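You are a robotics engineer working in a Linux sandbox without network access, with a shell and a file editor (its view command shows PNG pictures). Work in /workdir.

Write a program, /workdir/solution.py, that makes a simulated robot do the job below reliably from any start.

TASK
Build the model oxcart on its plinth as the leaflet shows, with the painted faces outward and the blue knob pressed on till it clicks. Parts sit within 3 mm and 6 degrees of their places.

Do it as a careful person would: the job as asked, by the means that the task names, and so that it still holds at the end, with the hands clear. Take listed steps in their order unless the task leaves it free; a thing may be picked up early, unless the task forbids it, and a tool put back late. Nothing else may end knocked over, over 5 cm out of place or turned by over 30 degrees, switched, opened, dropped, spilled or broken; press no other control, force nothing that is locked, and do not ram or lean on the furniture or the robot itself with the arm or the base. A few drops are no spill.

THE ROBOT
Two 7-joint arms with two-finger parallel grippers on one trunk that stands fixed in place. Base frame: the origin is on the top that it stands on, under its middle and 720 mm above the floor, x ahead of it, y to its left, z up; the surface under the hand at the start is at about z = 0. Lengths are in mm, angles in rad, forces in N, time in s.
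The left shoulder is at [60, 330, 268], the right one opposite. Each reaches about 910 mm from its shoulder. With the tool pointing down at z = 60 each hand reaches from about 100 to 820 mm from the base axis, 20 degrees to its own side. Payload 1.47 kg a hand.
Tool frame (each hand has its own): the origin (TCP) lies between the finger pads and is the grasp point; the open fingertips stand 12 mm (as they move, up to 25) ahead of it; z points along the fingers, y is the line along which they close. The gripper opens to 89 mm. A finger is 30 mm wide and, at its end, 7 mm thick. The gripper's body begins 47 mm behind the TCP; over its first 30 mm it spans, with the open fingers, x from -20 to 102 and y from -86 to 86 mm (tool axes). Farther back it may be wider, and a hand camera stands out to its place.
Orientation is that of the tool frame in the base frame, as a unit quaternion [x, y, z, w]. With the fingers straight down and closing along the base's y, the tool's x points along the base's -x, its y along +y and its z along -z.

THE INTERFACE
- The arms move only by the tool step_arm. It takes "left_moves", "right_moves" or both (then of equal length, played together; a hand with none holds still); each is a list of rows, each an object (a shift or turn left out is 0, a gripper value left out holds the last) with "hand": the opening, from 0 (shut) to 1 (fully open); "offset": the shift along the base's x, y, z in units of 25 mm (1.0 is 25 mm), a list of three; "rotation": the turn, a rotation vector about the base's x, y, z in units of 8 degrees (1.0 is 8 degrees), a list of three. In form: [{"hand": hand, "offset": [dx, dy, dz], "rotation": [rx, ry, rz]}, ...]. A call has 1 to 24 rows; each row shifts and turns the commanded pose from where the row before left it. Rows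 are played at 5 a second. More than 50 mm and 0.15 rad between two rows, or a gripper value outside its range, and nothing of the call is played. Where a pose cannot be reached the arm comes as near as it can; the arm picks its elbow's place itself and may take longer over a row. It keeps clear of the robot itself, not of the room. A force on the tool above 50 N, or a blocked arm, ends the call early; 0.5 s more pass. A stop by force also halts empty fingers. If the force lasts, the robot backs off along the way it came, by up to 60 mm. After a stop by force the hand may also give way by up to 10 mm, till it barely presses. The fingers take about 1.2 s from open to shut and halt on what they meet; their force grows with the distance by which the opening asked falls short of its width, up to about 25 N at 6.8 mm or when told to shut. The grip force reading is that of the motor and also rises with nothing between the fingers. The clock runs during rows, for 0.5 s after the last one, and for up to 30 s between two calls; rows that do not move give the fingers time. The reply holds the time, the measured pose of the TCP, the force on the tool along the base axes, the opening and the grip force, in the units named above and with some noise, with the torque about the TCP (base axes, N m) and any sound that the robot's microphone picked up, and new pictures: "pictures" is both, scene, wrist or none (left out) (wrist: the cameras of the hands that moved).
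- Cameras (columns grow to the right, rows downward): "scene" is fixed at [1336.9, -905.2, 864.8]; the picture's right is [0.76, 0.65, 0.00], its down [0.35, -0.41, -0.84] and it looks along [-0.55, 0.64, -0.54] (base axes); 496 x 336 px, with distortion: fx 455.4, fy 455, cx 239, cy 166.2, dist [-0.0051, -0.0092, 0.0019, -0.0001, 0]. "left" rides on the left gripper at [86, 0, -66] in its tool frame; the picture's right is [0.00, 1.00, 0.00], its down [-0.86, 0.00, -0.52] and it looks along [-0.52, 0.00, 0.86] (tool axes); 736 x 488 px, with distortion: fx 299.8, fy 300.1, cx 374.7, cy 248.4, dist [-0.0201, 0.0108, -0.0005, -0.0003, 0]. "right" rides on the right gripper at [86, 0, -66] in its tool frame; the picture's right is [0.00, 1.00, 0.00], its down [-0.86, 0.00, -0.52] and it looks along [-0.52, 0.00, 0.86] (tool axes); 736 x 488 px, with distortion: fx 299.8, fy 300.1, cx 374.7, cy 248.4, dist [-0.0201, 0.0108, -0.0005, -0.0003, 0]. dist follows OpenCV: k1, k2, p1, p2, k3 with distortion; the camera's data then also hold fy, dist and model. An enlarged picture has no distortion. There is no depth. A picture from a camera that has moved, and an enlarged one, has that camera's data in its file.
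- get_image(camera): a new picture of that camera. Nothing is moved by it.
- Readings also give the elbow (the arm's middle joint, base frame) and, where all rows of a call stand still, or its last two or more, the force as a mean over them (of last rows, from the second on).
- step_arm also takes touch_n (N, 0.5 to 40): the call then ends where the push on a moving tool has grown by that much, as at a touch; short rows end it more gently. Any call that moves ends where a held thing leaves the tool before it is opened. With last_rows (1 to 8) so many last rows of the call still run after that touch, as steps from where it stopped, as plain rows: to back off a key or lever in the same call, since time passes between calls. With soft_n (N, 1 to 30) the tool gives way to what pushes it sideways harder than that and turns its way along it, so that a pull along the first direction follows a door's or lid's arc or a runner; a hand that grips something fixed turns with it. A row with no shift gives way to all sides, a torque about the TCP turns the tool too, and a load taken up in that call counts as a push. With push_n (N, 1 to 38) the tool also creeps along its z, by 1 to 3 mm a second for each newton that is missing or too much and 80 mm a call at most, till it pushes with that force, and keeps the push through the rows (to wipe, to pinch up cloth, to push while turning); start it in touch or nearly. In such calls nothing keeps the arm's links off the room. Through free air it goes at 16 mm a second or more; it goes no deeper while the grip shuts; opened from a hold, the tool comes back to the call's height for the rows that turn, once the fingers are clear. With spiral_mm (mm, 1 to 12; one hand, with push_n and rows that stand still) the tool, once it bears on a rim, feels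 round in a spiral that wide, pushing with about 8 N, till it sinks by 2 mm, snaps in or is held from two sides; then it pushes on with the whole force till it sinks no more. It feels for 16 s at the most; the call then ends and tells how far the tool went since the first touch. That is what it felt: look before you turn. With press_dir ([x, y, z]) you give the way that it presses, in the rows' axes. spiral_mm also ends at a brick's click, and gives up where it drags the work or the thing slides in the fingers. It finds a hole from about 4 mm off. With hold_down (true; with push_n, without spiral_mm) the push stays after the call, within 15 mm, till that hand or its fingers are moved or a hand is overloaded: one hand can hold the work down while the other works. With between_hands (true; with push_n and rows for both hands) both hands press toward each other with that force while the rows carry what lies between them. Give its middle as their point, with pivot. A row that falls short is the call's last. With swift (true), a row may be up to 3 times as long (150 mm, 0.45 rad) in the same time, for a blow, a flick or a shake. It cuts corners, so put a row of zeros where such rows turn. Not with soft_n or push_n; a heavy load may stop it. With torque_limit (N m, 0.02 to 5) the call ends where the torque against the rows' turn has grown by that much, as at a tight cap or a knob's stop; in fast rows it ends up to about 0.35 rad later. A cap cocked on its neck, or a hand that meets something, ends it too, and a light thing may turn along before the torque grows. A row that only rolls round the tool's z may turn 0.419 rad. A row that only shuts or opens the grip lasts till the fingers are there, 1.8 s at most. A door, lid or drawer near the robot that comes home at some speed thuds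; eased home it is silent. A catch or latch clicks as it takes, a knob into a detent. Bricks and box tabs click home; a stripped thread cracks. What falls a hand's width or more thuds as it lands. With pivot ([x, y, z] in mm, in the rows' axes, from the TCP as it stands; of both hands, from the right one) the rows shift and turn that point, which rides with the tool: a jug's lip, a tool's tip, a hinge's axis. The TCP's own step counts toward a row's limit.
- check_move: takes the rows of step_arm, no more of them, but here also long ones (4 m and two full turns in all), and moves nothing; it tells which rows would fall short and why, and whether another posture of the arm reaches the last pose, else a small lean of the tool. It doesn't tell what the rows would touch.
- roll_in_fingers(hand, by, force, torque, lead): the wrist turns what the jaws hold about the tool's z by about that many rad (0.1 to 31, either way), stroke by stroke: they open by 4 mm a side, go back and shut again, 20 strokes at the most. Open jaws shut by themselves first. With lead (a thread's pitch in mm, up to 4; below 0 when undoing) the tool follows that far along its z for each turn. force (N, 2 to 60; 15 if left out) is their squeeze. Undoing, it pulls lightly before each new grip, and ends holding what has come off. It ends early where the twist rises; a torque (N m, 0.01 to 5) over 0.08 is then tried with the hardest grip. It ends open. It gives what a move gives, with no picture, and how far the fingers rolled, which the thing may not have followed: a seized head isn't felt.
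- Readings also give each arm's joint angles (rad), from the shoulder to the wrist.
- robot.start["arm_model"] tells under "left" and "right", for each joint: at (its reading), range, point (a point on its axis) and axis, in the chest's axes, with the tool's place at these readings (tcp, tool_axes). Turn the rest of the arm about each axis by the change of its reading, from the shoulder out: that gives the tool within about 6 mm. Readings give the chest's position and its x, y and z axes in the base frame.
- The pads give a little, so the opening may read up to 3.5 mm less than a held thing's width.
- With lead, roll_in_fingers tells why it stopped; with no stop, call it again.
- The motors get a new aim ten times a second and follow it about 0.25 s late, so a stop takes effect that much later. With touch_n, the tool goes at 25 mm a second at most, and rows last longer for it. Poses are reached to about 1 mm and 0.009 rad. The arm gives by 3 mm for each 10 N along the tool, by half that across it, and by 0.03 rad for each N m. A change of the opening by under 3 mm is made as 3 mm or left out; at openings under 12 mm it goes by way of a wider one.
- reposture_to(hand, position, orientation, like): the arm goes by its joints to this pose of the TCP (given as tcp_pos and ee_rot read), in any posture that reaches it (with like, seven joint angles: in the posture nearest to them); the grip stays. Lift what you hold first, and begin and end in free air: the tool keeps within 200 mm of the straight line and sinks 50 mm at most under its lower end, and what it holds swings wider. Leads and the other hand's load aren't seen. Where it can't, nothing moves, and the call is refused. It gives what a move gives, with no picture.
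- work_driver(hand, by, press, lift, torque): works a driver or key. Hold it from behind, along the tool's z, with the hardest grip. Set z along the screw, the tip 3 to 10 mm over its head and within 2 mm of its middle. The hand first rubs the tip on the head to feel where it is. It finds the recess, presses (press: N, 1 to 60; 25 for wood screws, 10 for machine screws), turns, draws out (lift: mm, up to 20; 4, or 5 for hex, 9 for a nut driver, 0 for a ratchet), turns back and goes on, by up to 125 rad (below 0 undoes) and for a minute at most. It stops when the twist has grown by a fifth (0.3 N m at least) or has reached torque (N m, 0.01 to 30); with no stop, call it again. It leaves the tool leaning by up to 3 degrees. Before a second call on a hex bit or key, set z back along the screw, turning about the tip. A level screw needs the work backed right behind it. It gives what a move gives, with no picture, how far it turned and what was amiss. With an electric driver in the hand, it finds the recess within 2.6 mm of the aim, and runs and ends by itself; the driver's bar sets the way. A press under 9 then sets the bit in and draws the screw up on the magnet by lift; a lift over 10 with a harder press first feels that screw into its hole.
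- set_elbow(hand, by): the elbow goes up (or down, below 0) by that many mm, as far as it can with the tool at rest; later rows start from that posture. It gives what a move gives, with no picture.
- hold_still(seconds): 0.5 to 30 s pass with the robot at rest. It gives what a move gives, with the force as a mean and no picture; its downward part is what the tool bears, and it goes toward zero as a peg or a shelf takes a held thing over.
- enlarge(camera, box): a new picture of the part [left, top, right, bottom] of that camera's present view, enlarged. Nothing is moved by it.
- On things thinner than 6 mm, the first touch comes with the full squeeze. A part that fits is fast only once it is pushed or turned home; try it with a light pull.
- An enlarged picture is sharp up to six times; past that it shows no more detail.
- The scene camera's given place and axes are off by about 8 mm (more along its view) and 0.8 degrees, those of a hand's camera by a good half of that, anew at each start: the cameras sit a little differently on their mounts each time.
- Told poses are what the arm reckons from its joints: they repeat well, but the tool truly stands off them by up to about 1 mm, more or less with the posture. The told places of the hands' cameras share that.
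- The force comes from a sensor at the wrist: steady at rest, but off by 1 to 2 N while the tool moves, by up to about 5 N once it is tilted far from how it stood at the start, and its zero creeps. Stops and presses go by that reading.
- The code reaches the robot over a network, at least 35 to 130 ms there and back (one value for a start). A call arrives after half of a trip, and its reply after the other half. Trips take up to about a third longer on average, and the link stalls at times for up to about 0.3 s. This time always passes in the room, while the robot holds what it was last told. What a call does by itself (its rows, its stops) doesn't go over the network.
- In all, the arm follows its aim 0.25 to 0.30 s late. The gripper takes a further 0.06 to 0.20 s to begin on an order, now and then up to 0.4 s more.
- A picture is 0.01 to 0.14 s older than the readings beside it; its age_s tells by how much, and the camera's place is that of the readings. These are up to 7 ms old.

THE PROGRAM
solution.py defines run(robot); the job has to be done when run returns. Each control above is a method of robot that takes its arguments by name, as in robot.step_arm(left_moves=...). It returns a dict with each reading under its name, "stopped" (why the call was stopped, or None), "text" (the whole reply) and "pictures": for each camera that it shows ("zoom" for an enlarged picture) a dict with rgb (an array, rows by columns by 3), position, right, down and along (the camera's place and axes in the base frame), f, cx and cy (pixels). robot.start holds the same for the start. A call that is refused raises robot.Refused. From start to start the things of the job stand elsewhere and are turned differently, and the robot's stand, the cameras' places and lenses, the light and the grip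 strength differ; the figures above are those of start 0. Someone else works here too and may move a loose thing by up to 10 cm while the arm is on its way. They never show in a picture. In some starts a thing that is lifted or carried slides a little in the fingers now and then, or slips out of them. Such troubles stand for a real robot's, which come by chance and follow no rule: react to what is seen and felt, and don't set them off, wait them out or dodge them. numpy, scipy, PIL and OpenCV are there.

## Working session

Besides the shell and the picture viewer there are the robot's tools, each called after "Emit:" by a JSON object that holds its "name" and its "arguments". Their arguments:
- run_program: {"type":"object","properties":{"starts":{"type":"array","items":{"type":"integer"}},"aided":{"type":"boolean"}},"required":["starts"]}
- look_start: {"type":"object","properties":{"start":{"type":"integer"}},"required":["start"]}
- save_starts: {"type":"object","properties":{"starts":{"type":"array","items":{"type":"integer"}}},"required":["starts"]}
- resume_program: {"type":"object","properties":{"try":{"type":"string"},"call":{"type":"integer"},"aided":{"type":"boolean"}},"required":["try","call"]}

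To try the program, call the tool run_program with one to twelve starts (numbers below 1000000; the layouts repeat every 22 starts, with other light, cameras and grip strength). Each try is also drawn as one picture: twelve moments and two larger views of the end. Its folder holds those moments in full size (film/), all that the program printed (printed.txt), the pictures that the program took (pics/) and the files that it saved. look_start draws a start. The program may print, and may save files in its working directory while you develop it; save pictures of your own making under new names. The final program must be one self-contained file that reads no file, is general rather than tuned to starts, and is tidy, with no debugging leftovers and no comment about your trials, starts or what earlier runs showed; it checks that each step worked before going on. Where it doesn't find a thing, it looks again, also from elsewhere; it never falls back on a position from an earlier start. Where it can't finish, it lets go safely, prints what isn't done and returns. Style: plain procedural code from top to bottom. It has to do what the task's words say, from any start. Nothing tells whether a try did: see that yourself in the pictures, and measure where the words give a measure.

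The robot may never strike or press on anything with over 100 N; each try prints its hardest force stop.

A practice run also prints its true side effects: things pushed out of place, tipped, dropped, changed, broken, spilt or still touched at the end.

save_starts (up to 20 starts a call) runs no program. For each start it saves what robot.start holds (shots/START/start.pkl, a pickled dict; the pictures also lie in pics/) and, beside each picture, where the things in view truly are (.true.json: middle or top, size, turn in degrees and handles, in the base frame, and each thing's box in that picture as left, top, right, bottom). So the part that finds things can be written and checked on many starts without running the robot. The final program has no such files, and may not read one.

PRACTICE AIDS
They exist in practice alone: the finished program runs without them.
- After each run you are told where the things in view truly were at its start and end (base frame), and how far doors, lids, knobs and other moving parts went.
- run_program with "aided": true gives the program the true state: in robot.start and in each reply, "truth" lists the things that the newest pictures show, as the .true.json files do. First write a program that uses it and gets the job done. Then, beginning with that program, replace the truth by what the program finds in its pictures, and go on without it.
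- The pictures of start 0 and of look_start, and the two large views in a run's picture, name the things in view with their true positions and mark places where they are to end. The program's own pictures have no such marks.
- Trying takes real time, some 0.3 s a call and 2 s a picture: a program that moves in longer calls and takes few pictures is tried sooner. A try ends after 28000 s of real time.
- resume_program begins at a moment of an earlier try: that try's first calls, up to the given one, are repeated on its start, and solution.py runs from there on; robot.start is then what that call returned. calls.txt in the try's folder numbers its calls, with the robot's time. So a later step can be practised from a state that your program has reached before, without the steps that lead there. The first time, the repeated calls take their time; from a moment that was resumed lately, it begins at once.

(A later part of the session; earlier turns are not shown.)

```bash
cd /workdir; cat src/f_arm.py
```

```text
# ---------------------------------------------------------------- moving the arms

WIDEST = 88.8
DOWN = turn(X, 180)


class Trouble(Exception):
    """Something went otherwise than planned; the text says what."""


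def call(control, **arguments):
    """Uses one of the robot's controls and notes how the hands then stand."""
    try:
        reply = getattr(STATE["robot"], control)(**arguments)
    except STATE["robot"].Refused as refusal:
        raise Trouble(f"{control} was refused ({refusal})") from refusal
    note_readings(reply)
    STATE["heard"] += str(reply.get("heard") or "")
    return reply


def note_readings(reply):
    for hand in HANDS:
        if hand + "_tcp_pos" in reply:
            told = shift(*reply[hand + "_tcp_pos"])
            told[:3, :3] = Rotation.from_quat(reply[hand + "_ee_rot"]).as_matrix()
            STATE["stances"][hand] = dict(told=told, width=reply[hand + "_width"], error=STATE["errors"][hand],
                                          angles=np.array(reply[hand + "_joint angles"]),
                                          force=np.array(reply.get(hand + "_mean force", reply[hand + "_ft_force"])))


def tool(hand):
    return tool_pose(STATE["stances"][hand])


def other(hand):
    return HANDS[hand == "left"]


def held_by(hand):
    return [thing for thing in STATE["things"] if thing["parent"] == hand]


def apart(first, second):
    """The distance (mm) and the angle (degrees) between two poses."""
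    step = untwist(inverse(first) @ second)
    return np.linalg.norm(step[:3]), np.degrees(np.linalg.norm(step[3:]))


def between(start, goal, share):
    """The pose that lies so far along the straight way from one pose to another."""
    return start @ twist(share * untwist(inverse(start) @ goal))


def arm_at(hand, angles):
    """The tool's pose at these joint angles, with each joint's axis and a point on it."""
    model = STATE["arms"][hand]
    pose, axes, points = STATE["chest"], [], []
    for axis, point, angle in zip(unit(np.array(model["axis"])), np.array(model["point"]), angles - model["at"]):
        axes.append(pose[:3, :3] @ axis)
        points.append(carry(pose, point))
        link = twist(np.r_[0, 0, 0, axis * angle])
        link[:3, 3] = point - link[:3, :3] @ point
        pose = pose @ link
    end = shift(*model["tcp"])
    end[:3, :3] = np.transpose(model["tool_axes"])
    return pose @ end, np.array(axes), np.array(points)


def angles_for(hand, goal, like=None):
    """Joint angles that put the tool at a pose, with the elbow up or like the given ones; None where there are none."""
    model = STATE["arms"][hand]
    wrist = goal[:3, 3] - 200 * goal[:3, 2] - carry(STATE["chest"], np.array(model["point"][0]))
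    if np.linalg.norm(wrist) > 730:
        return None
    angles = np.array([np.arctan2(wrist[1], wrist[0]) * model["axis"][0][2], 0.2, 0, 1.5, 0, 1.2, 0]) if like is None else like.copy()
    if like is None:
        pose, axes, _ = arm_at(hand, angles)
        angles[6] = axes[6] @ pose[:3, 2] * np.arctan2(goal[:3, 0] @ pose[:3, 1], goal[:3, 0] @ pose[:3, 0])
    free = [0, 1, 3, 4, 5, 6]
    for _ in range(30):
        pose, axes, points = arm_at(hand, angles)
        error = np.r_[(goal - pose)[:3, 3] / 300, cv2.Rodrigues(goal[:3, :3] @ pose[:3, :3].T)[0][:, 0]]
        if np.linalg.norm(error) < 2e-3:
            angles[6] = angles[6] if like is not None else (angles[6] + np.pi) % (2 * np.pi) - np.pi
            return angles if joint_room(hand, angles) > 0.03 else None
        rates = np.c_[np.cross(axes, pose[:3, 3] - points) / 300, axes][free].T
        change = np.linalg.solve(rates.T @ rates + 1e-3 * np.eye(6), rates.T @ error)
        angles[free] += change / max(1, np.abs(change).max() / 0.4)
    return None


def joint_room(hand, angles):
    lowest, highest = np.transpose(STATE["arms"][hand]["range"])
    return min((angles - lowest).min(), (highest - angles).min())


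def arm_spine(hand, angles):
    """Points along the middle of an arm, from its foot to its flange."""
    joints = arm_at(hand, angles)[2]
    joints = np.r_[[joints[0] * (1, 1, 0)], joints]
    return np.concatenate([np.linspace(a, b, int(np.linalg.norm(b - a) / 50) + 2)[1:] for a, b in zip(joints, joints[1:])])


def surroundings(hand, but=(), with_other_arm=True):
    """What a hand has to keep clear of: the things and the other hand, as shapes and as points, and the other arm's spine."""
    things = [thing for thing in STATE["things"] if thing["parent"] != hand and not among(thing, but)
              and (thing["kind"] == "plinth" or not thing.get("lost"))]
    stance = STATE["stances"][other(hand)]
    shapes = [(shape_of(thing["kind"]), pose_of(thing)) for thing in things] + [(hand_shape(round(stance["width"])), tool_pose(stance))] * with_other_arm
    return dict(shapes=shapes, cloud=np.concatenate([carry(pose, shape["cloud"]) for shape, pose in shapes]),
                spine=arm_spine(other(hand), stance["angles"])[:None if with_other_arm else 6])


def gap_to(cloud, shape, pose, enough):
    """How far a shape at a pose stays from these points and from the table; at most enough."""
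    corners = carry(pose, shape["corners"])
    near = cloud[((cloud > corners.min(0) - enough) & (cloud < corners.max(0) + enough)).all(1)]
    near = carry(inverse(pose), near)
    near = near[((near > shape["corners"].min(0) - enough) & (near < shape["corners"].max(0) + enough)).all(1)]
    return min(enough, corners[:, 2].min(), depth_inside(shape, near).min(initial=enough))


def arm_gap(hand, angles, around):
    """How far an arm's links and its hand stay from the other arm, and its links from all else."""
    spine, pose = arm_spine(hand, angles), arm_at(hand, angles)[0]
    body = np.r_[spine, carry(pose, np.array([(0, 0, -100), (0, 0, -40), (60, 0, -90)]))]
    tall = around["cloud"][around["cloud"][:, 2] > spine[10:, 2].min() - 100][::3]
    return min(cdist(body, around["spine"]).min() - 100, spine[10:, 2].min() - 60, cdist(spine[10:], tall).min(initial=1e3) - 55)


def loads_of(hand):
    """The shapes of a hand and of what it holds, with their poses in the tool frame."""
    return ([(hand_shape(round(STATE["stances"][hand]["width"])), np.eye(4))]
            + [(shape_of(thing["kind"]), inverse(tool(hand)) @ pose_of(thing)) for thing in held_by(hand)])


def load_gap(hand, pose, around, enough):
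    """How far a hand and what it holds would stay from all else, with the tool at this pose."""
    return min(gap_to(around["cloud"], shape, pose @ place, enough) for shape, place in loads_of(hand))


def aim_of(hand):
    """Where a hand has been told to be. It rests within a millimetre of that, unless something holds it back."""
    return STATE["aims"][hand] @ twist(STATE["errors"][hand]["step"])


def rows_between(starts, ends, pace):
    """For each hand the rows, equally many, that take it straight from one pose to another by pace mm a row at most."""
    steps = {hand: np.r_[(ends[hand] - starts[hand])[:3, 3] / 25, np.degrees(untwist(ends[hand] @ inverse(starts[hand]))[3:]) / 8] for hand in ends}
    count = int(max(max(np.linalg.norm(step[:3]) * 25 / pace, np.linalg.norm(step[3:]) * 1.2) for step in steps.values())) + 1
    return {hand: [dict(offset=list(step[:3] / count), rotation=list(step[3:] / count))] * count for hand, step in steps.items()}


def play(rows, **options):
    """Plays the hands' rows. Returns why it was stopped, or None."""
    for first in range(0, max(map(len, rows.values())), 24):
        stopped = call("step_arm", **{hand + "_moves": own[first:first + 24] for hand, own in rows.items()}, **options)["stopped"]
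        if stopped:
            STATE["aims"].update({hand: STATE["stances"][hand]["told"] for hand in rows})
            return stopped
    return None


def move(goals, pace=30.0, **options):
    """Moves hands straight to poses. Returns why it was stopped, or None."""
    starts = dict(STATE["aims"])
    ends = {hand: goal @ inverse(twist(STATE["errors"][hand]["step"])) for hand, goal in goals.items()}
    STATE["aims"].update(ends)
    stopped = play(rows_between(starts, ends, pace), **options)
    for hand in ends if "row's line" in (stopped or "") else ():
        way, done = (ends[hand] - starts[hand])[:3, 3], (STATE["aims"][hand] - starts[hand])[:3, 3]
        STATE["aims"][hand] = between(starts[hand], ends[hand], done @ way / (way @ way + 1e-6))
    return stopped


def go(hand, goal, pace=30.0):
    """Moves a hand straight to a pose through free air. Unless it is rising fast, it halts at a touch."""
    for _ in range(2):
        rising = pace > 12 and goal[2, 3] > tool(hand)[2, 3] + 5
        stopped = move({hand: goal}, pace, **{} if rising else dict(touch_n=12))
        if stopped:
            raise Trouble(f"the {hand} hand was {stopped}")
        if max(apart(tool(hand), goal)) < 2.5:
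            return
        STATE["aims"][hand] = STATE["stances"][hand]["told"]
    if max(apart(tool(hand), goal)) > 6:
        raise Trouble(f"the {hand} hand does not reach its place")


def set_width(hand, width):
    """Opens or shuts a gripper. Returns the opening that it then has."""
    if abs(STATE["stances"][hand]["width"] - width) > 1.5:
        call("step_arm", **{hand + "_moves": [dict(hand=float(min(width / WIDEST, 1)))]})
        call("hold_still", seconds=0.5)
    return STATE["stances"][hand]["width"]


def leg_is_clear(hand, start, goal, around, margin):
    """Whether the straight way between two poses keeps the margin, or at least as clear as its ends do."""
    distance, angle = apart(start, goal)
    gaps = [load_gap(hand, between(start, goal, share), around, margin) for share in np.linspace(0, 1, int(distance / 12 + angle / 6) + 2)]
    return min(gaps) >= min(gaps[0], gaps[-1]) - 1


def swing_is_clear(hand, first, last, around):
    """Whether an arm keeps well clear of everything while its joints turn from one posture to another."""
    for angles in np.linspace(first, last, int(np.abs((last - first) * (25, 25, 10, 20, 10, 10, 5)).max()) + 2):
        if load_gap(hand, arm_at(hand, angles)[0], around, 18) < 18 or arm_gap(hand, angles, around) < 0:
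            return False
    return True


def way_up(hand, pose, level, around, like=None):
    """A pose over the given one where the hand and its load clear this level, with its joint angles."""
    lowest = load_gap(hand, shift(0, -pose[1, 3], 0) @ pose, dict(cloud=np.zeros((0, 3))), 500)
    inward = unit((arm_spine(hand, STATE["stances"][hand]["angles"])[0] - pose[:3, 3]) * (1, 1, 0))
    for pulled in (0, 40, 90):
        raised = shift(*pulled * inward + max(level - lowest, 0) * Z) @ pose
        angles = angles_for(hand, raised, like)
        if angles is not None and leg_is_clear(hand, pose, raised, around, 12):
            return raised, angles
    return None


def swing(hand, pose, angles):
    """Turns an arm by its joints to a pose."""
    STATE["errors"][hand] = dict(step=np.zeros(6), slack=STANCE_SLACK)
    reply = call("reposture_to", hand=hand, position=list(pose[:3, 3]), like=list(angles),
                 orientation=list(Rotation.from_matrix(pose[:3, :3]).as_quat()))
    STATE["aims"][hand] = STATE["stances"][hand]["told"] if reply["stopped"] else pose
    if reply["stopped"]:
        raise Trouble(f"the {hand} arm was {reply['stopped']}")


def route(hand, goal, around):
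    """A clear way to a pose: the poses and postures between which the arm swings, or None."""
    now, rest = STATE["stances"][hand]["angles"], rest_pose(hand)
    for by_rest, level in itertools.product((False, True), (100, 150, 200, 270, 50, 350)):
        stops = [way_up(hand, tool(hand), level, around, now), way_up(hand, goal, level, around)]
        stops[1:1] = [(rest, angles_for(hand, rest))] * by_rest
        if all(stops) and all(swing_is_clear(hand, first[1], last[1], around) for first, last in zip(stops, stops[1:])):
            return stops
    return None


def low_route(hand, goal, around):
    """Poses along the straight way to a pose, only so high that the hand and its load clear what stands there; or None."""
    start, angles, last = tool(hand), STATE["stances"][hand]["angles"], angles_for(hand, goal)
    if last is None:
        return None

    def cells(points):
        return tuple(np.clip(points[:, :2] / 5 + 200, 0, 399).astype(int).T)

    cloud, heights = surroundings(hand, (), False)["cloud"], np.zeros((400, 400), np.float32)
    np.maximum.at(heights, cells(cloud), cloud[:, 2])
    heights = cv2.dilate(heights, cv2.getStructuringElement(cv2.MORPH_ELLIPSE, (9, 9))) + 20
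    load, poses, levels = np.concatenate([carry(place, shape["cloud"]) for shape, place in loads_of(hand)]), [], [start[2, 3]]
    for share in np.linspace(0, 1, int(max(apart(start, goal)[0] / 14, np.abs(last - angles).max() / 0.1)) + 2):
        poses.append(arm_at(hand, angles + share * (last - angles))[0])
        poses[-1][:3, 3] = (start + share * (goal - start))[:3, 3] * (1, 1, 0)
        points = carry(poses[-1], load)
        levels.append((heights[cells(points)] - points[:, 2]).max())
    levels = np.max([levels[:-1], levels[1:], levels[2:] + [goal[2, 3]]], axis=0)
    levels = np.minimum(np.maximum.accumulate(levels), np.maximum.accumulate(levels[::-1])[::-1])
    poses = [shift(0, 0, level) @ pose for level, pose in zip(levels, poses)]
    for pose in poses:
        angles = angles_for(hand, pose, angles)
        if angles is None or arm_gap(hand, angles, around) < 0 or load_gap(hand, pose, around, 3) < 3:
            return None
    return poses if leg_is_clear(hand, start, poses[0], around, 8) and leg_is_clear(hand, poses[-1], goal, around, 8) else None


def follow(hand, poses):
    """Carries what a hand holds steadily along these poses."""
    legs = zip([STATE["aims"][hand]] + poses, poses)
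    STATE["errors"][hand], STATE["aims"][hand] = dict(step=np.zeros(6), slack=STANCE_SLACK), poses[-1]
    stopped = play({hand: [row for start, end in legs for row in rows_between({hand: start}, {hand: end}, 15)[hand]]})
    if stopped:
        raise Trouble(f"the {hand} hand was {stopped}")


def travel(hand, goal):
    """Takes a hand through free air to a pose: straight where that is near and clear, else up, across and down. Parts are carried low."""
    around, (distance, angle) = surroundings(hand), apart(tool(hand), goal)
    if load_gap(hand, goal, around, 1) < 0:
        raise Trouble(f"there is no room for the {hand} hand")
    if (distance < 180 and angle < 30 and angles_for(hand, goal, STATE["stances"][hand]["angles"]) is not None
            and leg_is_clear(hand, tool(hand), goal, around, 12)):
        return go(hand, goal, 12 if held_by(hand) else 30)
    poses = held_by(hand) and low_route(hand, goal, around)
    if poses:
        follow(hand, poses)
        return go(hand, goal, 12)
    stops = route(hand, goal, around)
    if stops is None:
        raise Trouble(f"there is no clear way for the {hand} hand")
    if apart(tool(hand), stops[0][0])[0] > 1:
        go(hand, stops[0][0])
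    for pose, angles in stops[1:]:
        swing(hand, pose, angles)
    if apart(stops[-1][0], goal)[0] > 0.5:
        go(hand, goal)


def rest_pose(hand):
    side = 1 if hand == "left" else -1
    return shift(330, side * 480, 300) @ turn(Z, -side * 90) @ DOWN


def park(hand):
    """Takes a hand out of the other's way, to its own side."""
    if apart(tool(hand), rest_pose(hand))[0] > 30:
        travel(hand, rest_pose(hand))


def park_both():
    """Parks both hands, first the one that can get away."""
    try:
        park("left")
    except Trouble:
        park("right")
    for hand in HANDS:
        park(hand)
```

```bash
cd /workdir; cat src/g_look.py src/h_plan.py
```

```text
# ---------------------------------------------------------------- looking

LOOSE_PARTS = ("yoke", "bar", "bar", "sack", "sack", "knob", "pin", "pin")
# Views of the left half of the table: the spot looked at, the heading from which, and the lean.
SURVEY = [(380, 400, 180, 35), (540, 240, 135, 35), (540, 400, 90, 20), (520, 40, 45, 20),
          (620, 240, 0, 20), (470, 300, 315, 10), (380, 80, 270, 35), (460, 320, 225, 35)]
CONVINCING = 0.22


def look(hand, zoom_on=None):
    """A view from a hand's camera: all of it, or enlarged about a spot."""
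    call("hold_still", seconds=0.5)
    if zoom_on is None:
        view = make_view(hand, call("get_image", camera=hand)["pictures"][hand], STATE["stances"])
        STATE["lenses"][hand] = dict(hand=hand, lens=view["lens"], on_tool=view["on_tool"], size=np.array(view["rgb"].shape[1::-1]))
        return view
    whole = dict(STATE["lenses"][hand], stances=STATE["stances"])
    part = whole["size"] * np.clip(100 / np.linalg.norm(camera_pose(whole)[:3, 3] - zoom_on), 0.25, 0.6)
    corner = np.clip(project(whole, inverse(camera_pose(whole)), zoom_on) - part / 2, 0, whole["size"] - part)
    return make_view(hand, call("enlarge", camera=hand, box=[int(n) for n in (*corner, *corner + part)])["pictures"]["zoom"], STATE["stances"])


def viewpoint(spot, heading, lean, distance):
    """The tool pose whose camera sees a spot from this heading, lean and distance."""
    return shift(*spot) @ turn(Z, heading) @ turn(Y, lean - 20) @ DOWN @ shift(*-CAMERA_AT - distance * turn(Y, -20)[:3, 2])


def go_and_see(hand, targets, eyes, distances):
    """Puts a free hand where its camera sees these points, from a direction unlike those of the given eyes."""
    around, options, spot = surroundings(hand), [], targets.mean(0)
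    set_width(hand, WIDEST)
    for heading, lean, distance in itertools.product(range(0, 360, 30), (15, 35, 55), distances):
        pose = viewpoint(spot, heading, lean, distance)
        eye = carry(pose, CAMERA_AT)
        alike = max([(unit(eye - spot) @ unit(earlier - spot)) ** 2 for earlier in eyes], default=0)
        cost = 4 * max(alike - 0.3, 0) + 6 * hidden(targets, eye, around["shapes"]).mean() + distance / 150 + abs(lean - 35) / 100
        options.append((cost + apart(tool(hand), pose)[1] / 600, pose))
    for _, pose in sorted(options, key=lambda option: option[0]):
        angles = angles_for(hand, pose)
        if angles is not None and strain(hand, angles) < 1 and load_gap(hand, pose, around, 30) == 30 and arm_gap(hand, angles, around) > 30:
            try:
                travel(hand, pose)
                return True
            except Trouble:
                continue
    return False


def views_of(spot, count, distances=(190, 250, 320)):
    """Views of a spot from several directions, by the free hand that is nearest to it."""
    hand = HANDS[int(spot[1] < 0)]
    hand = other(hand) if held_by(hand) else hand
    park(other(hand))
    views = []
    while len(views) < count and go_and_see(hand, spot + 6 * np.r_[np.eye(3), -np.eye(3)[:2]], [camera_pose(view)[:3, 3] for view in views], distances):
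        views.append(look(hand))
    return views


def survey_views():
    """Views of the whole table, each hand seeing its own half."""
    views = []
    for hand, side in zip(HANDS, SIGNS):
        park(other(hand))
        for x, y, heading, lean in SURVEY * (not held_by(hand)):
            set_width(hand, WIDEST)
            try:
                travel(hand, viewpoint((x, side * y, 0), side * heading, lean, 370))
                views.append(look(hand))
            except Trouble:
                continue
    return views


def find(kind, views, area, anyhow=False):
    """A thing of this kind that is not yet known, or None. A doubtful one is looked at from nearer by."""
    tried = []
    for score, thing in search(kind, views, area, anyhow):
        spot = centre_of(thing)
        if score > 1.5 * CONVINCING or score > CONVINCING and shape_of(kind)["radius"] > 150:
            return thing
        if score > -0.03 and all(np.linalg.norm(spot - earlier) > 30 for earlier in tried):
            tried.append(spot)
            reach = 15 + shape_of(kind)["radius"] / 2
            closer = views_of(spot, 3, (190, 250, 320) if reach < 70 else (370,))
            for score, thing in search(kind, closer, np.array([spot[:2] - reach, spot[:2] + reach]), reach < 70)[:1]:
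                if score > CONVINCING:
                    return thing
    return None


def find_anywhere(kind, views):
    """Finds a thing in these views of the table or else in new ones."""
    for attempt in range(3):
        thing = find(kind, views, table_area(), attempt > 0 and shape_of(kind)["radius"] < 150)
        if thing:
            return thing
        if attempt == 1:
            views = [view for spot in itertools.product((330, 620), (-420, -140, 140, 420)) for view in views_of(np.r_[spot, 0], 2, (300,))]
    raise Trouble(f"a {kind} is nowhere to be seen")


def find_table(views):
    """Fits the table's edges, and with them the higher table and the mill that stand to its left."""
    tables, fits = STATE["tables"], []
    for aside in (-45, -15, 15, 45):
        tables["step"] = np.array([0, aside, 0, 0, 0, 0.0])
        adjust(views, [tables], [tables], (30, 20, 12, 6, 3))
        fits.append((agreement(tables, views)[0], tables["step"]))
    tables["step"] = max(fits, key=lambda fit: fit[0])[1]


def survey():
    """Learns how the cameras sit and where all things are."""
    views, fingers = survey_views(), []
    for hand in HANDS:
        own = [view for view in views if view["hand"] == hand]
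        balance_colours(own)
        fingers.append(calibrate_on_fingers(own))
    find_table(views)
    for tray, parts in HOLDERS.items():
        holder = find_anywhere("full_" + tray, views)
        seat(holder, None, pose_of(holder), RESTING)["kind"] = tray
        STATE["things"] += [holder] + [seat(dict(kind=kind), holder, place, slack((1.5, 1, 0.7), (2, 1, 1))) for kind, place in parts]
    STATE["built"]["plinth"] = find_anywhere("plinth", views)
    STATE["things"].append(STATE["built"]["plinth"])
    things = STATE["things"][1:]
    adjust(views, things, things + errors_in(views) + list(STATE["mounts"].values()), (6, 4, 3, 2, 2), fingers)
    for kind in ("leaflet", *LOOSE_PARTS):
        STATE["things"].append(find_anywhere(kind, views))


def find_again(thing):
    """Looks for a lost thing, first near the spot where it was and then all over the table."""
    near = centre_of(thing)[:2]
    views = views_of(np.r_[np.clip(near, (300, -480), (660, 480)), 20], 3, (300, 350))
    area = np.clip([near - 180, near + 180], *table_area())
    found = find(thing["kind"], views, area) or find(thing["kind"], views, area, True) or find_anywhere(thing["kind"], survey_views())
    thing.update(found, lost=False)


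# ---------------------------------------------------------------- choosing grips

BACK_OFF = 55.0
# For each part its holds: the point between the pads, the line of closing, the width there, and how poor a hold it is.
HOLDS = dict(
    chassis=[((42, 0, 3), Y, 16, 0), ((60, 0, 3), Y, 16, 1)],
    wheel=[((0, 0, 45), Y, 11.4, 0), ((0, 9.5, 0), X, 28, 3), ((0, -9, 0), X, 28, 3)],
    pin=[((0, 0, 31), Y, 12.8, 0)],
    side=[((x, 0, 44), Y, 7.6, abs(x) / 50) for x in (0, 25, -25)] + [((x, 0, 25.6), Z, 51.3, 3) for x in (0, 30, -30)],
    gate=[((0, 0, 49), Y, 6.4, 0), ((0, 0, 28.4), X, 77.4, 4)] + [((x, 0, 28.4), Z, 56.8, 3) for x in (0, 20, -20)],
    sack=[((0, 0, 70), Y, 29, 0), ((0, 0, 38), Y, 48, 2)],
    bar=[((0, y, z), axis, width, abs(y) / 60) for y in (0, 25, -25) for z, axis, width in ((8.2, X, 16), (5.75, Z, 11.5))],
    yoke=[((0, 0, 16), X, 15.4, 0), ((0, 0, 14.6), Z, 14, 2)] + [((0, s * 32, 16), X, 15.4, 1) for s in SIGNS]
    + [((0, s * 40, 18), Z, 12.6, 3) for s in SIGNS],
    knob=[((0, 0, 10), Y, 18.2, 0)])


@functools.lru_cache(None)
def symmetries(kind):
    """The turns that leave a part as it is."""
    if kind in SPIN_AXIS:
        return [turn(SPIN_AXIS[kind], angle) for angle in range(0, 360, 15)]
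    return [np.eye(4)] if kind in ("chassis", "side") else [np.eye(4), HALF_TURN]


@functools.lru_cache(None)
def grips_of(kind):
    """The ways to take a part: each the tool's pose in the part's frame, the width, and a cost."""
    grips = []
    for (point, axis, width, cost), sign, pitch, depth, aside in itertools.product(HOLDS[kind], SIGNS, range(0, 360, 15), (13, 9, 5), (0, 7, -7)):
        ahead = -Z if axis[2] == 0 else Y
        frame = shift(*point)
        frame[:3, :3] = np.c_[np.cross(sign * axis, ahead), sign * axis, ahead]
        if pitch == 0 if kind == "wheel" and axis is Y else sign > 0 or kind not in SPIN_AXIS:
            grips.append(dict(tool=frame @ turn(Y, pitch) @ shift(-aside, 0, depth - tip_ahead(width)), width=width,
                              cost=cost + ((13 - depth) / 8) ** 2 + abs(aside) / 14))
    return grips


def strain(hand, angles):
    """The cost of a posture: near a joint's end, with a straight wrist, or at full stretch."""
    if angles is None:
        return np.inf
    joints = arm_at(hand, angles)[2]
    excess = ((0.3 - joint_room(hand, angles)) / 0.15, (0.3 - abs(angles[5])) / 0.2, (np.linalg.norm(joints[4] - joints[0]) - 610) / 20)
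    return (np.maximum(excess, 0) ** 2).sum()


def lean_cost(pose):
    return (np.arccos(np.clip(-pose[2, 2], -1, 1)) / 0.6) ** 2


def stand_at(hand, kind, grip, pose, lead, around):
    """What it costs to stand in a grip on a part at this pose, and to come or go along the lead: (cost, opening)."""
    at = pose @ grip["tool"]
    shut, back = hand_shape(round(grip["width"])), at @ shift(0, 0, -BACK_OFF)
    cloud = np.r_[around["cloud"], carry(pose, shape_of(kind)["cloud"])]
    tight = gap_to(around["cloud"], shut, at, 4)
    if tight < 1:
        return np.inf, None
    postures = [angles_for(hand, where) for where in (at, back, shift(*lead) @ at)]
    cost = max(strain(hand, angles) for angles in postures)
    if cost == np.inf or arm_gap(hand, postures[0], around) < 15:
        return np.inf, None
    cost += 3 * (hidden(carry(pose, shape_of(kind)["skin"][:12, :3]), carry(back, CAMERA_AT), around["shapes"]).mean() > 0.7)
    cost += 2 * sum(max(apart(at, earlier)) < 16 for earlier in STATE["tried"] if np.abs(earlier - at).max() < 16)
    tight = min([tight] + [gap_to(around["cloud"], shut, shift(*share * lead) @ at, 4) for share in (0.2, 0.5, 1)])
    options = []
    for spare in (18, 12, 7):
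        opening = min(grip["width"] + spare, WIDEST)
        gap = min(gap_to(cloud, hand_shape(round(opening)), between(at, back, share), min(tight, 4)) for share in (0, 0.25, 0.55, 1))
        options.append((cost + (18 - spare) / 20 + (4 - gap) ** 2 / 3 if gap >= 1 else np.inf, opening))
    return min(options)


def best_stand(hand, kind, grip, poses, lead, around, limit):
    """Of a part's equal poses, the one where a grip stands best, if it costs less than the limit."""
    best = dict(cost=limit, pose=None)
    for pose in sorted(poses, key=lambda pose: lean_cost(pose @ grip["tool"])):
        cost = lean_cost(pose @ grip["tool"]) + max(pose[1, 3] * (-1 if hand == "left" else 1) + 50, 0) / 400
        if cost < best["cost"] - 0.1:
            further, opening = stand_at(hand, kind, grip, pose, lead, around)
            best = dict(cost=cost + further, pose=pose, opening=opening) if cost + further < best["cost"] else best
    return best


def fits(kind, grip):
    """Whether the hand keeps clear of the very part that it takes in this grip."""
    if "fits" not in grip:
        grip["fits"] = depth_inside(hand_shape(round(grip["width"] + 3)), carry(inverse(grip["tool"]), shape_of(kind)["cloud"])).min() > 0.2
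    return grip["fits"]


def equal_poses(kind, pose):
    return [pose @ symmetry for symmetry in symmetries(kind)]


def least_lean(poses, grip):
    """The cost of the least lean that a hand has in this grip, on a part at one of these poses."""
    return (np.arccos(np.clip(-(np.array(poses)[:, 2, :3] @ grip["tool"][:3, 2]).min(), -1, 1)) / 0.6) ** 2


def grip_in(hand):
    """The grip in which a hand now holds its part."""
    thing = held_by(hand)[0]
    return dict(tool=inverse(pose_of(thing)) @ tool(hand), width=thing["width"])


def plan_fetch(things, goals=None, lead=None, ignored=(), limit=16):
    """The best thing, hand and grip for picking one of the things up and taking it to one of the goal poses, if any are given."""
    options, best = [], None
    for thing in things:
        starts = np.array(equal_poses(thing["kind"], pose_of(thing)))
        for grip in grips_of(thing["kind"]):
            leans = least_lean(starts, grip), least_lean(goals, grip) if goals else 0
            if max(leans) < 4.5:
                options.append((grip["cost"] + sum(leans), leans[1], thing, starts, grip))
    around = {(hand, id(thing)): surroundings(hand, [thing, *ignored], False) for hand in HANDS for thing in things}
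    for bound, later, thing, starts, grip in sorted(options, key=lambda option: option[0]):
        if bound > limit - 0.3:
            break
        for hand in HANDS if fits(thing["kind"], grip) else ():
            near = around[hand, id(thing)]
            stands = [best_stand(hand, thing["kind"], grip, starts, 40 * Z, near, limit - grip["cost"] - later)]
            if goals and stands[0]["pose"] is not None:
                stands.append(best_stand(hand, thing["kind"], grip, goals, lead, near, limit - grip["cost"] - stands[0]["cost"]))
            if stands[-1]["pose"] is not None:
                limit = grip["cost"] + sum(stand["cost"] for stand in stands)
                best = dict(thing=thing, hand=hand, opening=stands[0]["opening"], width=grip["width"], cost=limit,
                            tool=inverse(pose_of(thing)) @ stands[0]["pose"] @ grip["tool"],
                            sweep=[(hand_shape(round(stand["opening"])), stand["pose"] @ grip["tool"] @ shift(0, 0, -back))
                                   for stand in stands for back in (0, 25, BACK_OFF)])
    return best


def both_can_stand(poses, but=()):
    """Whether the arms reach these poses of both tools at ease, clear of each other and of the things."""
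    postures = {hand: angles_for(hand, poses[hand]) for hand in HANDS}
    if sum(strain(hand, postures[hand]) for hand in HANDS) > 1:
        return False
    return all(arm_gap(hand, postures[hand], dict(surroundings(hand, but, False), spine=arm_spine(other(hand), postures[other(hand)]))) > 15
               for hand in HANDS)


def meeting_place(thing, tools):
    """A pose of a part in the air at which both hands can stand in these grips on it, or None."""
    turns, shape = np.tile(np.eye(4), (1500, 1, 1)), shape_of(thing["kind"])
    turns[:, :3, :3] = Rotation.random(len(turns), random_state=0).as_matrix()
    ease = sum((turns @ tools[hand])[:, :3, 2] @ (0.2, -0.7 * side, -0.7) + 0.1 * (turns @ tools[hand])[:, 2, 0] for hand, side in zip(HANDS, SIGNS))
    cloud, middle = surroundings(thing["parent"], (), False)["cloud"], pose_of(STATE["built"]["plinth"])[1, 3]
    for index, (aside, height) in itertools.product(np.argsort(-ease)[:25], ((-220, 170), (220, 190), (-170, 240), (170, 240), (0, 300))):
        pose = shift(490, middle + aside, height) @ turns[index] @ shift(*-shape["centre"])
        loads = [(shape, pose)] + [(hand_shape(60), pose @ tools[hand] @ shift(0, 0, -back)) for hand in HANDS for back in (0, 130)]
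        if (all(gap_to(cloud, load, at, 35) == 35 for load, at in loads)
                and all(both_can_stand({hand: pose @ tools[hand] @ shift(0, 0, -back) for hand in HANDS}, [thing]) for back in (0, 130))):
            return pose
    return None


def plan_handover(hand, goals, lead):
    """How the other hand can take over a held part in a grip that suits the goal poses, and where; None if it cannot."""
    thing, taker, held, aloft = held_by(hand)[0], other(hand), grip_in(hand), shift(0, 0, 1000)
    kind, around = thing["kind"], surroundings(taker, [thing], False)
    in_way = np.concatenate([carry(aloft @ held["tool"] @ shift(0, 0, -back), hand_shape(round(min(held["width"] + spare, WIDEST)))["cloud"])
                             for spare, back in ((0, 0), (12, 0), (12, 25), (12, BACK_OFF))])
    grips = sorted(grips_of(kind), key=lambda grip: grip["cost"] + least_lean(goals, grip))
    for suited, grip in itertools.product((True, False), grips):
        opening = min(grip["width"] + 14, WIDEST)
        for symmetry in symmetries(kind)[::2 if kind in SPIN_AXIS else 1] if fits(kind, grip) else ():
            at = symmetry @ grip["tool"]
            if any(gap_to(in_way, hand_shape(round(width)), aloft @ at @ shift(0, 0, -back), 5) < 5
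                   for width, back in ((opening, 0), (grip["width"], 0), (opening, 25), (60, BACK_OFF), (60, 130))):
                continue
            if suited and best_stand(taker, kind, grip, goals, lead, around, 8)["pose"] is None:
                break
            meeting = meeting_place(thing, {hand: held["tool"], taker: at})
            if meeting is not None:
                return dict(thing=thing, hand=taker, opening=opening, width=grip["width"], tool=at, meeting=meeting, cost=grip["cost"])
    return None


def plan_rest(hand):
    """Where a hand can set down what it holds: on level ground, well away from the cart and the other things."""
    kind, grip, around = held_by(hand)[0]["kind"], grip_in(hand), surroundings(hand, (), False)
    radius, options = shape_of(kind)["radius"], []
    busy = surroundings(hand, [thing for thing in STATE["things"] if thing["kind"] not in ("plinth", "floor", "leaflet")], False)["cloud"]
    for spot in table_area()[1] - np.mgrid[radius + 30:430:25, radius + 50:1070 - radius:25].reshape(2, -1).T:
        levels = [ground_level(spot + (radius + 6) * np.array(corner)) for corner in QUARTERS]
        room = min(cdist([spot], around["cloud"][around["cloud"][:, 2] > levels[0] + 3, :2]).min() - 15, cdist([spot], busy[::4, :2]).min() - 70) - radius
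        if np.ptp(levels) < 1.5 and room > 0:
            options.append((np.linalg.norm(spot - tool(hand)[:2, 3]) - 8 * min(room, 45), np.r_[spot, levels[0]]))
    for _, spot in sorted(options, key=lambda option: option[0])[:40:3]:
        lowest = [min(equal_poses(kind, rest), key=lambda pose: lean_cost(pose @ grip["tool"])) for rest in rests_of(kind)]
        stand = best_stand(hand, kind, grip, [shift(*spot) @ turn(Z, yaw) @ rest for rest in lowest for yaw in range(0, 360, 45)], 40 * Z, around, 8)
        if stand["pose"] is not None:
            return stand
    return None
```

```bash
cd /workdir; cat src/i_job.py
```

```text
# ---------------------------------------------------------------- taking and placing parts

# The leaflet's steps: the part's name, which ends with its kind, what it sits on, and its pose there.
STEPS = [("chassis", "plinth", shift(-50, 0, 72)),
         ("left wheel", "chassis", shift(0, 66, 0)), ("right wheel", "chassis", HALF_TURN @ shift(0, 66, 0)),
         ("left pin", "chassis", shift(0, 87, -11.5)), ("right pin", "chassis", shift(0, -87, -11.5)),
         ("floor", "chassis", shift(0, 0, 11)),
         ("left side", "floor", shift(0, 44.5, 10)), ("right side", "floor", HALF_TURN @ shift(0, 44.5, 10)),
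         ("front gate", "floor", shift(62, 0, 10) @ turn(Z, 90)), ("rear gate", "floor", shift(-62, 0, 10) @ turn(Z, 90)),
         ("front sack", "floor", shift(27.7, 0, 10)), ("rear sack", "floor", shift(-27.7, 0, 10)),
         ("front bar", "floor", shift(62, 0, 67.3)), ("rear bar", "floor", shift(-62, 0, 67.3)),
         ("yoke", "chassis", shift(176.1, 0, 3)), ("knob", "chassis", shift(176.1, 0, 25.3))]
# From a part's place to where it just comes free, in its own axes.
ENTRY = dict(chassis=12 * Z, wheel=44.6 * Y, pin=19.5 * Z, floor=9.6 * Z, side=9.5 * Z, gate=57 * Z, sack=57 * Z, bar=12.2 * Z,
             yoke=25.5 * Z, knob=10.8 * Z)
# How loosely a part sits in its place, and in the fingers.
PLAY = dict(chassis=slack(0.3, (0.5, 0.3, 0.4)), wheel=slack((0.3, 1.5, 0.3), 1), pin=slack((0.3, 0.3, 0.5), 1), floor=slack(0.3, (0.3, 1, 0.3)),
            side=slack(0.3, (1, 0.2, 0.2)), gate=slack(0.6, 0.7), sack=slack((2, 2, 0.3), 0.5), bar=slack(0.5, 0.4),
            yoke=slack(0.4, (2, 1, 3)), knob=slack((0.3, 0.3, 3), 1))
# The kind of part that keeps a part from coming out again.
LOCKED_BY = dict(plinth="plinth", chassis="chassis", wheel="pin", floor="floor", side="gate", gate="bar", yoke="knob")
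IN_HAND = slack((2, 0.3, 2), (0.6, 4, 0.6))
HOVER = 18.0


def family_of(thing):
    """A thing with all that it sits on and all that sits on these."""
    return [member for member in STATE["things"] if root_of(member) is root_of(thing)]


def loose_parts(*kinds):
    return [thing for thing in STATE["things"] if thing["kind"] in kinds and not among(thing, STATE["built"].values())]


def lose(thing, why):
    """Notes that a thing has to be looked for again."""
    seat(thing, None, pose_of(thing), FREE)["lost"] = True
    raise Trouble(f"the {thing['kind']} {why}")


def refit(views, things, reaches=(5, 3, 2, 1.5, 1)):
    adjust(views, things, things + errors_in(views), reaches)


def make_sure_of(thing, views, spread, frame):
    """Whether the views show a thing where it is thought to be, or else within the spread of that, in the given frame."""
    if agreement(thing, views)[0] < 0.7:
        pose, scenes = pose_of(thing), [known_scene(view, thing) for view in views]
        guesses = [(likeness(thing, views), thing["step"])]
        for share in (0.5, 1, 1):
            set_pose(thing, best_pose_near(shape_of(thing["kind"]), pose, frame, share * spread, scenes)[1])
            adjust(views, [thing], [thing], (5, 3, 2, 1.5, 1))
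            guesses.append((likeness(thing, views), thing["step"]))
        thing["step"] = max(guesses, key=lambda guess: guess[0])[1]
    return likeness(thing, views) > CONVINCING


def check_hold(hand):
    for thing in held_by(hand):
        if STATE["stances"][hand]["width"] < max(thing["width"] - 9, 1.5):
            lose(thing, "slipped out of the fingers")


def take(plan):
    """Takes a part, from where it lies or out of the other hand, and draws it clear."""
    hand, thing = plan["hand"], plan["thing"]
    giver = other(hand) if held_by(other(hand)) else None
    park(hand if giver else other(hand))
    set_width(hand, max(plan["opening"], 60))
    STATE["tried"].append(pose_of(thing) @ plan["tool"])
    if giver:
        travel(giver, plan["meeting"] @ grip_in(giver)["tool"])
        travel(hand, pose_of(thing) @ plan["tool"] @ shift(0, 0, -130))
    travel(hand, pose_of(thing) @ plan["tool"] @ shift(0, 0, -BACK_OFF))
    views = [look(hand)] + [look(giver) for _ in held_by(other(hand))]
    check_hold(other(hand))
    refit(views, family_of(thing))
    if not make_sure_of(thing, views, slack(3, 4), shift(*centre_of(thing))) and not giver and agreement(thing, views)[2] > 15:
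        lose(thing, "is not where it was")
    set_width(hand, plan["opening"])
    goal = pose_of(thing) @ plan["tool"]
    go(hand, goal @ shift(0, 0, -30), 12)
    move({hand: goal}, 3, touch_n=6)
    if apart(tool(hand), goal)[0] > 3 or not max(plan["width"] - 7, 1.5) < set_width(hand, 0) < plan["width"] + 4:
        set_width(hand, plan["opening"])
        go(hand, goal @ shift(0, 0, -BACK_OFF), 12)
        if giver:
            raise Trouble(f"the {thing['kind']} could not be handed over")
        lose(thing, "did not come between the fingers")
    slid, former = untwist(inverse(tool(hand)) @ goal) * (1, 0, 1, 0, 1, 0), thing.get("width")
    seat(thing, hand, twist(slid) @ inverse(plan["tool"]), IN_HAND)["width"] = plan["width"]
    if giver:
        set_width(giver, former + 12)
        go(giver, aim_of(giver) @ shift(0, 0, -130), 12)
    else:
        go(hand, shift(0, 0, 40) @ aim_of(hand), 6)
    check_hold(hand)


def let_go(hand, opening, parent, place):
    """Opens the fingers and draws them back from a part, which then sits on the parent at about this place."""
    thing = held_by(hand)[0]
    last = pose_of(thing)
    set_width(hand, opening)
    set_pose(seat(thing, parent, place, slack(3, 4)), last)
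    go(hand, aim_of(hand) @ shift(0, 0, -BACK_OFF), 10)


def put_down(hand):
    """Sets what a hand holds on a free spot."""
    stand = plan_rest(hand)
    if stand is None:
        raise Trouble(f"there is no free spot for the {held_by(hand)[0]['kind']}")
    goal = stand["pose"] @ grip_in(hand)["tool"]
    park(other(hand))
    travel(hand, shift(0, 0, 30) @ goal)
    move({hand: shift(0, 0, -6) @ goal}, 2, touch_n=3)
    let_go(hand, stand["opening"], None, stand["pose"])


def clear_away(sweep, but=None, margin=3):
    """Sets aside the loose parts that lie within these (shape, pose) pairs. Returns whether there were any."""
    things = [thing for thing in loose_parts(*HOLDS) if thing["parent"] is None and thing is not but]
    things = [thing for thing in things if any(depth_inside(shape, carry(inverse(pose) @ pose_of(thing), shape_of(thing["kind"])["cloud"])).min() < margin
                                               for shape, pose in sweep)]
    for thing in things:
        plan = plan_fetch([thing])
        if plan is None:
            raise Trouble(f"a {thing['kind']} is in the way and there is no grip on it")
        take(plan)
        put_down(plan["hand"])
    return bool(things)


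def fetch(kind, goals, lead):
    """Picks up a part of this kind, if possible in a grip that suits its place."""
    parts, others = loose_parts(kind), [thing for thing in loose_parts(*HOLDS) if thing["parent"] is None]
    clear_away([(shape_of(kind), shift(*share * lead) @ goals[0]) for share in (0, 0.3, 0.6, 1)], parts[0] if len(parts) == 1 else None)
    for _ in range(3):
        plan = (plan_fetch(parts, goals, lead + 15 * Z) or plan_fetch(parts, goals, lead + 15 * Z, others)
                or plan_fetch(parts) or plan_fetch(parts, ignored=others))
        if plan is None:
            lose(parts[0], "cannot be gripped as it seems to lie")
        if not clear_away(plan["sweep"], plan["thing"]):
            break
    take(plan)


def watch_cart(hand, thing, spot):
    """Fits the cart and a part at it to new pictures. With a spot, the other hand's camera looks there too."""
    views, plinth = [look(hand)] + ([] if spot is None else [look(other(hand), spot)]), STATE["built"]["plinth"]
    check_hold(hand)
    refit(views, list(STATE["built"].values()) + [thing])
    if thing["parent"] == hand:
        make_sure_of(thing, views, slack((6, 0.3, 6), (0.5, 12, 0.5)), tool(hand))
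    if not any(likeness(built, views) > CONVINCING for built in STATE["built"].values()):
        lose(plinth, "is not where it was")
    return views


def push_home(hand, kind, aim, way):
    """Pushes the part in a hand along the way into its place. Returns how far short it stays."""
    mouth, felt = np.linalg.norm(ENTRY[kind]) - 2.5, kind == "wheel"
    for _ in range(4):
        move({hand: aim(0.0 if kind == "wheel" else -1.0)}, 1.5, touch_n=4)
        call("hold_still", seconds=0.5)
        check_hold(hand)
        if (aim(0) - tool(hand))[:3, 3] @ way > mouth and not felt:
            felt = True
            move({hand: aim_of(hand)}, push_n=8, spiral_mm=3, press_dir=list(way))
        short = (aim(0) - tool(hand))[:3, 3] @ way
        if not (4 if kind == "knob" else 1.2) < short < mouth:
            break
    return short


def watch_joint(hand, pose, lead):
    """Brings the other hand's camera to see a held part and what it is to enter. Returns the spot it looks at, or None."""
    thing, cloud = held_by(hand)[0], surroundings(hand, (), False)["cloud"]
    shape = shape_of(thing["kind"])
    mating = cloud[depth_inside(shape, carry(inverse(pose), cloud)) < 2]
    targets = np.r_[carry(pose_of(thing), shape["skin"][:40, :3]), mating[np.argsort(-mating @ lead)[:20]] + HOVER * Z]
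    return targets.mean(0) - HOVER * Z if go_and_see(other(hand), targets, [carry(tool(hand), CAMERA_AT)], (250, 320, 390)) else None


def insert(hand, stand, name, parent):
    """Carries the part in a hand to its place on the cart, pushes it home and lets go."""
    thing = held_by(hand)[0]
    kind, place = thing["kind"], inverse(pose_of(parent)) @ stand["pose"]
    lead, depth, nudge = stand["pose"][:3, :3] @ ENTRY[kind], np.linalg.norm(ENTRY[kind]), np.zeros(3)

    def aim(short):
        return pose_of(parent) @ place @ shift(*short * unit(ENTRY[kind]) + nudge) @ inverse(pose_of(thing)) @ tool(hand)

    park(other(hand))
    travel(hand, shift(0, 0, HOVER) @ aim(depth + 4))
    spot = watch_joint(hand, stand["pose"], lead)
    watch_cart(hand, thing, spot)
    if apart(aim(0), stand["pose"] @ grip_in(hand)["tool"])[0] > 6 or load_gap(hand, aim(depth + 4), surroundings(hand), 1) < 0:
        raise Trouble(f"the {kind} or the cart has shifted")
    STATE["tried"].append(aim(0))
    if kind == "knob":
        STATE["heard"] = ""
    for attempt in range(5):
        go(hand, aim(depth + 4), 8)
        watch_cart(hand, thing, spot)
        nudge = np.cross(unit(ENTRY[kind]), STATE["dice"].normal(0, 0.3 * attempt, 3))
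        go(hand, aim(depth + 3), 8)
        if push_home(hand, kind, aim, -unit(lead)) < (5 if kind == "knob" else 1.5):
            let_go(hand, stand["opening"], parent, place)
            set_width(hand, 60)
            return confirm(name, thing, watch_cart(hand, thing, spot))
    go(hand, aim(depth + 4), 8)
    put_down(hand)
    lose(thing, "does not go into its place")


def confirm(name, thing, views):
    """Counts a part as built if the views show it in its place."""
    STATE["built"].pop(name, None)
    if not make_sure_of(thing, views, slack(4, 6), shift(*centre_of(thing))):
        lose(thing, "is not to be seen in its place")
    distance, angle = apart(twist(thing["step"] * ((1, 1, 0.4, 1, 1, 1) if name == "knob" else 1)), np.eye(4))
    if distance > 2.2 or angle > 4.5:
        seen, edges = pose_of(thing), agreement(thing, views)[0]
        if agreement(seat(thing, thing["parent"], thing["seat"], FREE), views)[0] < edges - 0.15:
            seat(thing, None, seen, slack(3, 4))
            raise Trouble(f"the {name} does not sit in its place")
    thing["slack"] = PLAY[thing["kind"]]
    STATE["built"][name] = thing


def inspect():
    """Looks the cart over. A part that has left its place is struck off, to be set in again."""
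    built = STATE["built"]
    views = views_of(carry(pose_of(built["plinth"]), np.array([-10, 0, 100])), 4, (280, 340))
    refit(views, list(built.values()))
    for name, thing in list(built.items()):
        edges, _, count = agreement(thing, views)
        locked = any(part["kind"] == LOCKED_BY.get(thing["kind"]) for part in built.values())
        if count > 30 and not locked and (edges < 0.5 or np.linalg.norm(thing["step"][:3]) > 2.2):
            thing["slack"] = slack(3, 4)
            confirm(name, thing, views)


def fit_part(name, parent, place):
    """Brings a part to its place with one hand, changing hands where the first grip does not suit."""
    kind = name.split()[-1]
    goals, lead = equal_poses(kind, pose_of(parent) @ place), (pose_of(parent) @ place)[:3, :3] @ ENTRY[kind]
    if not any(held_by(hand) for hand in HANDS):
        fetch(kind, goals, lead)
    for _ in range(3):
        hand = next(hand for hand in HANDS if held_by(hand))
        stand = best_stand(hand, kind, grip_in(hand), goals, lead + 15 * Z, surroundings(hand, (), False), 18)
        if stand["pose"] is not None:
            return insert(hand, stand, name, parent)
        plan = plan_handover(hand, goals, lead + 15 * Z)
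        if plan is None:
            break
        take(plan)
    put_down(next(hand for hand in HANDS if held_by(hand)))
    raise Trouble(f"no grip was found in which the {kind} can be set in")
```

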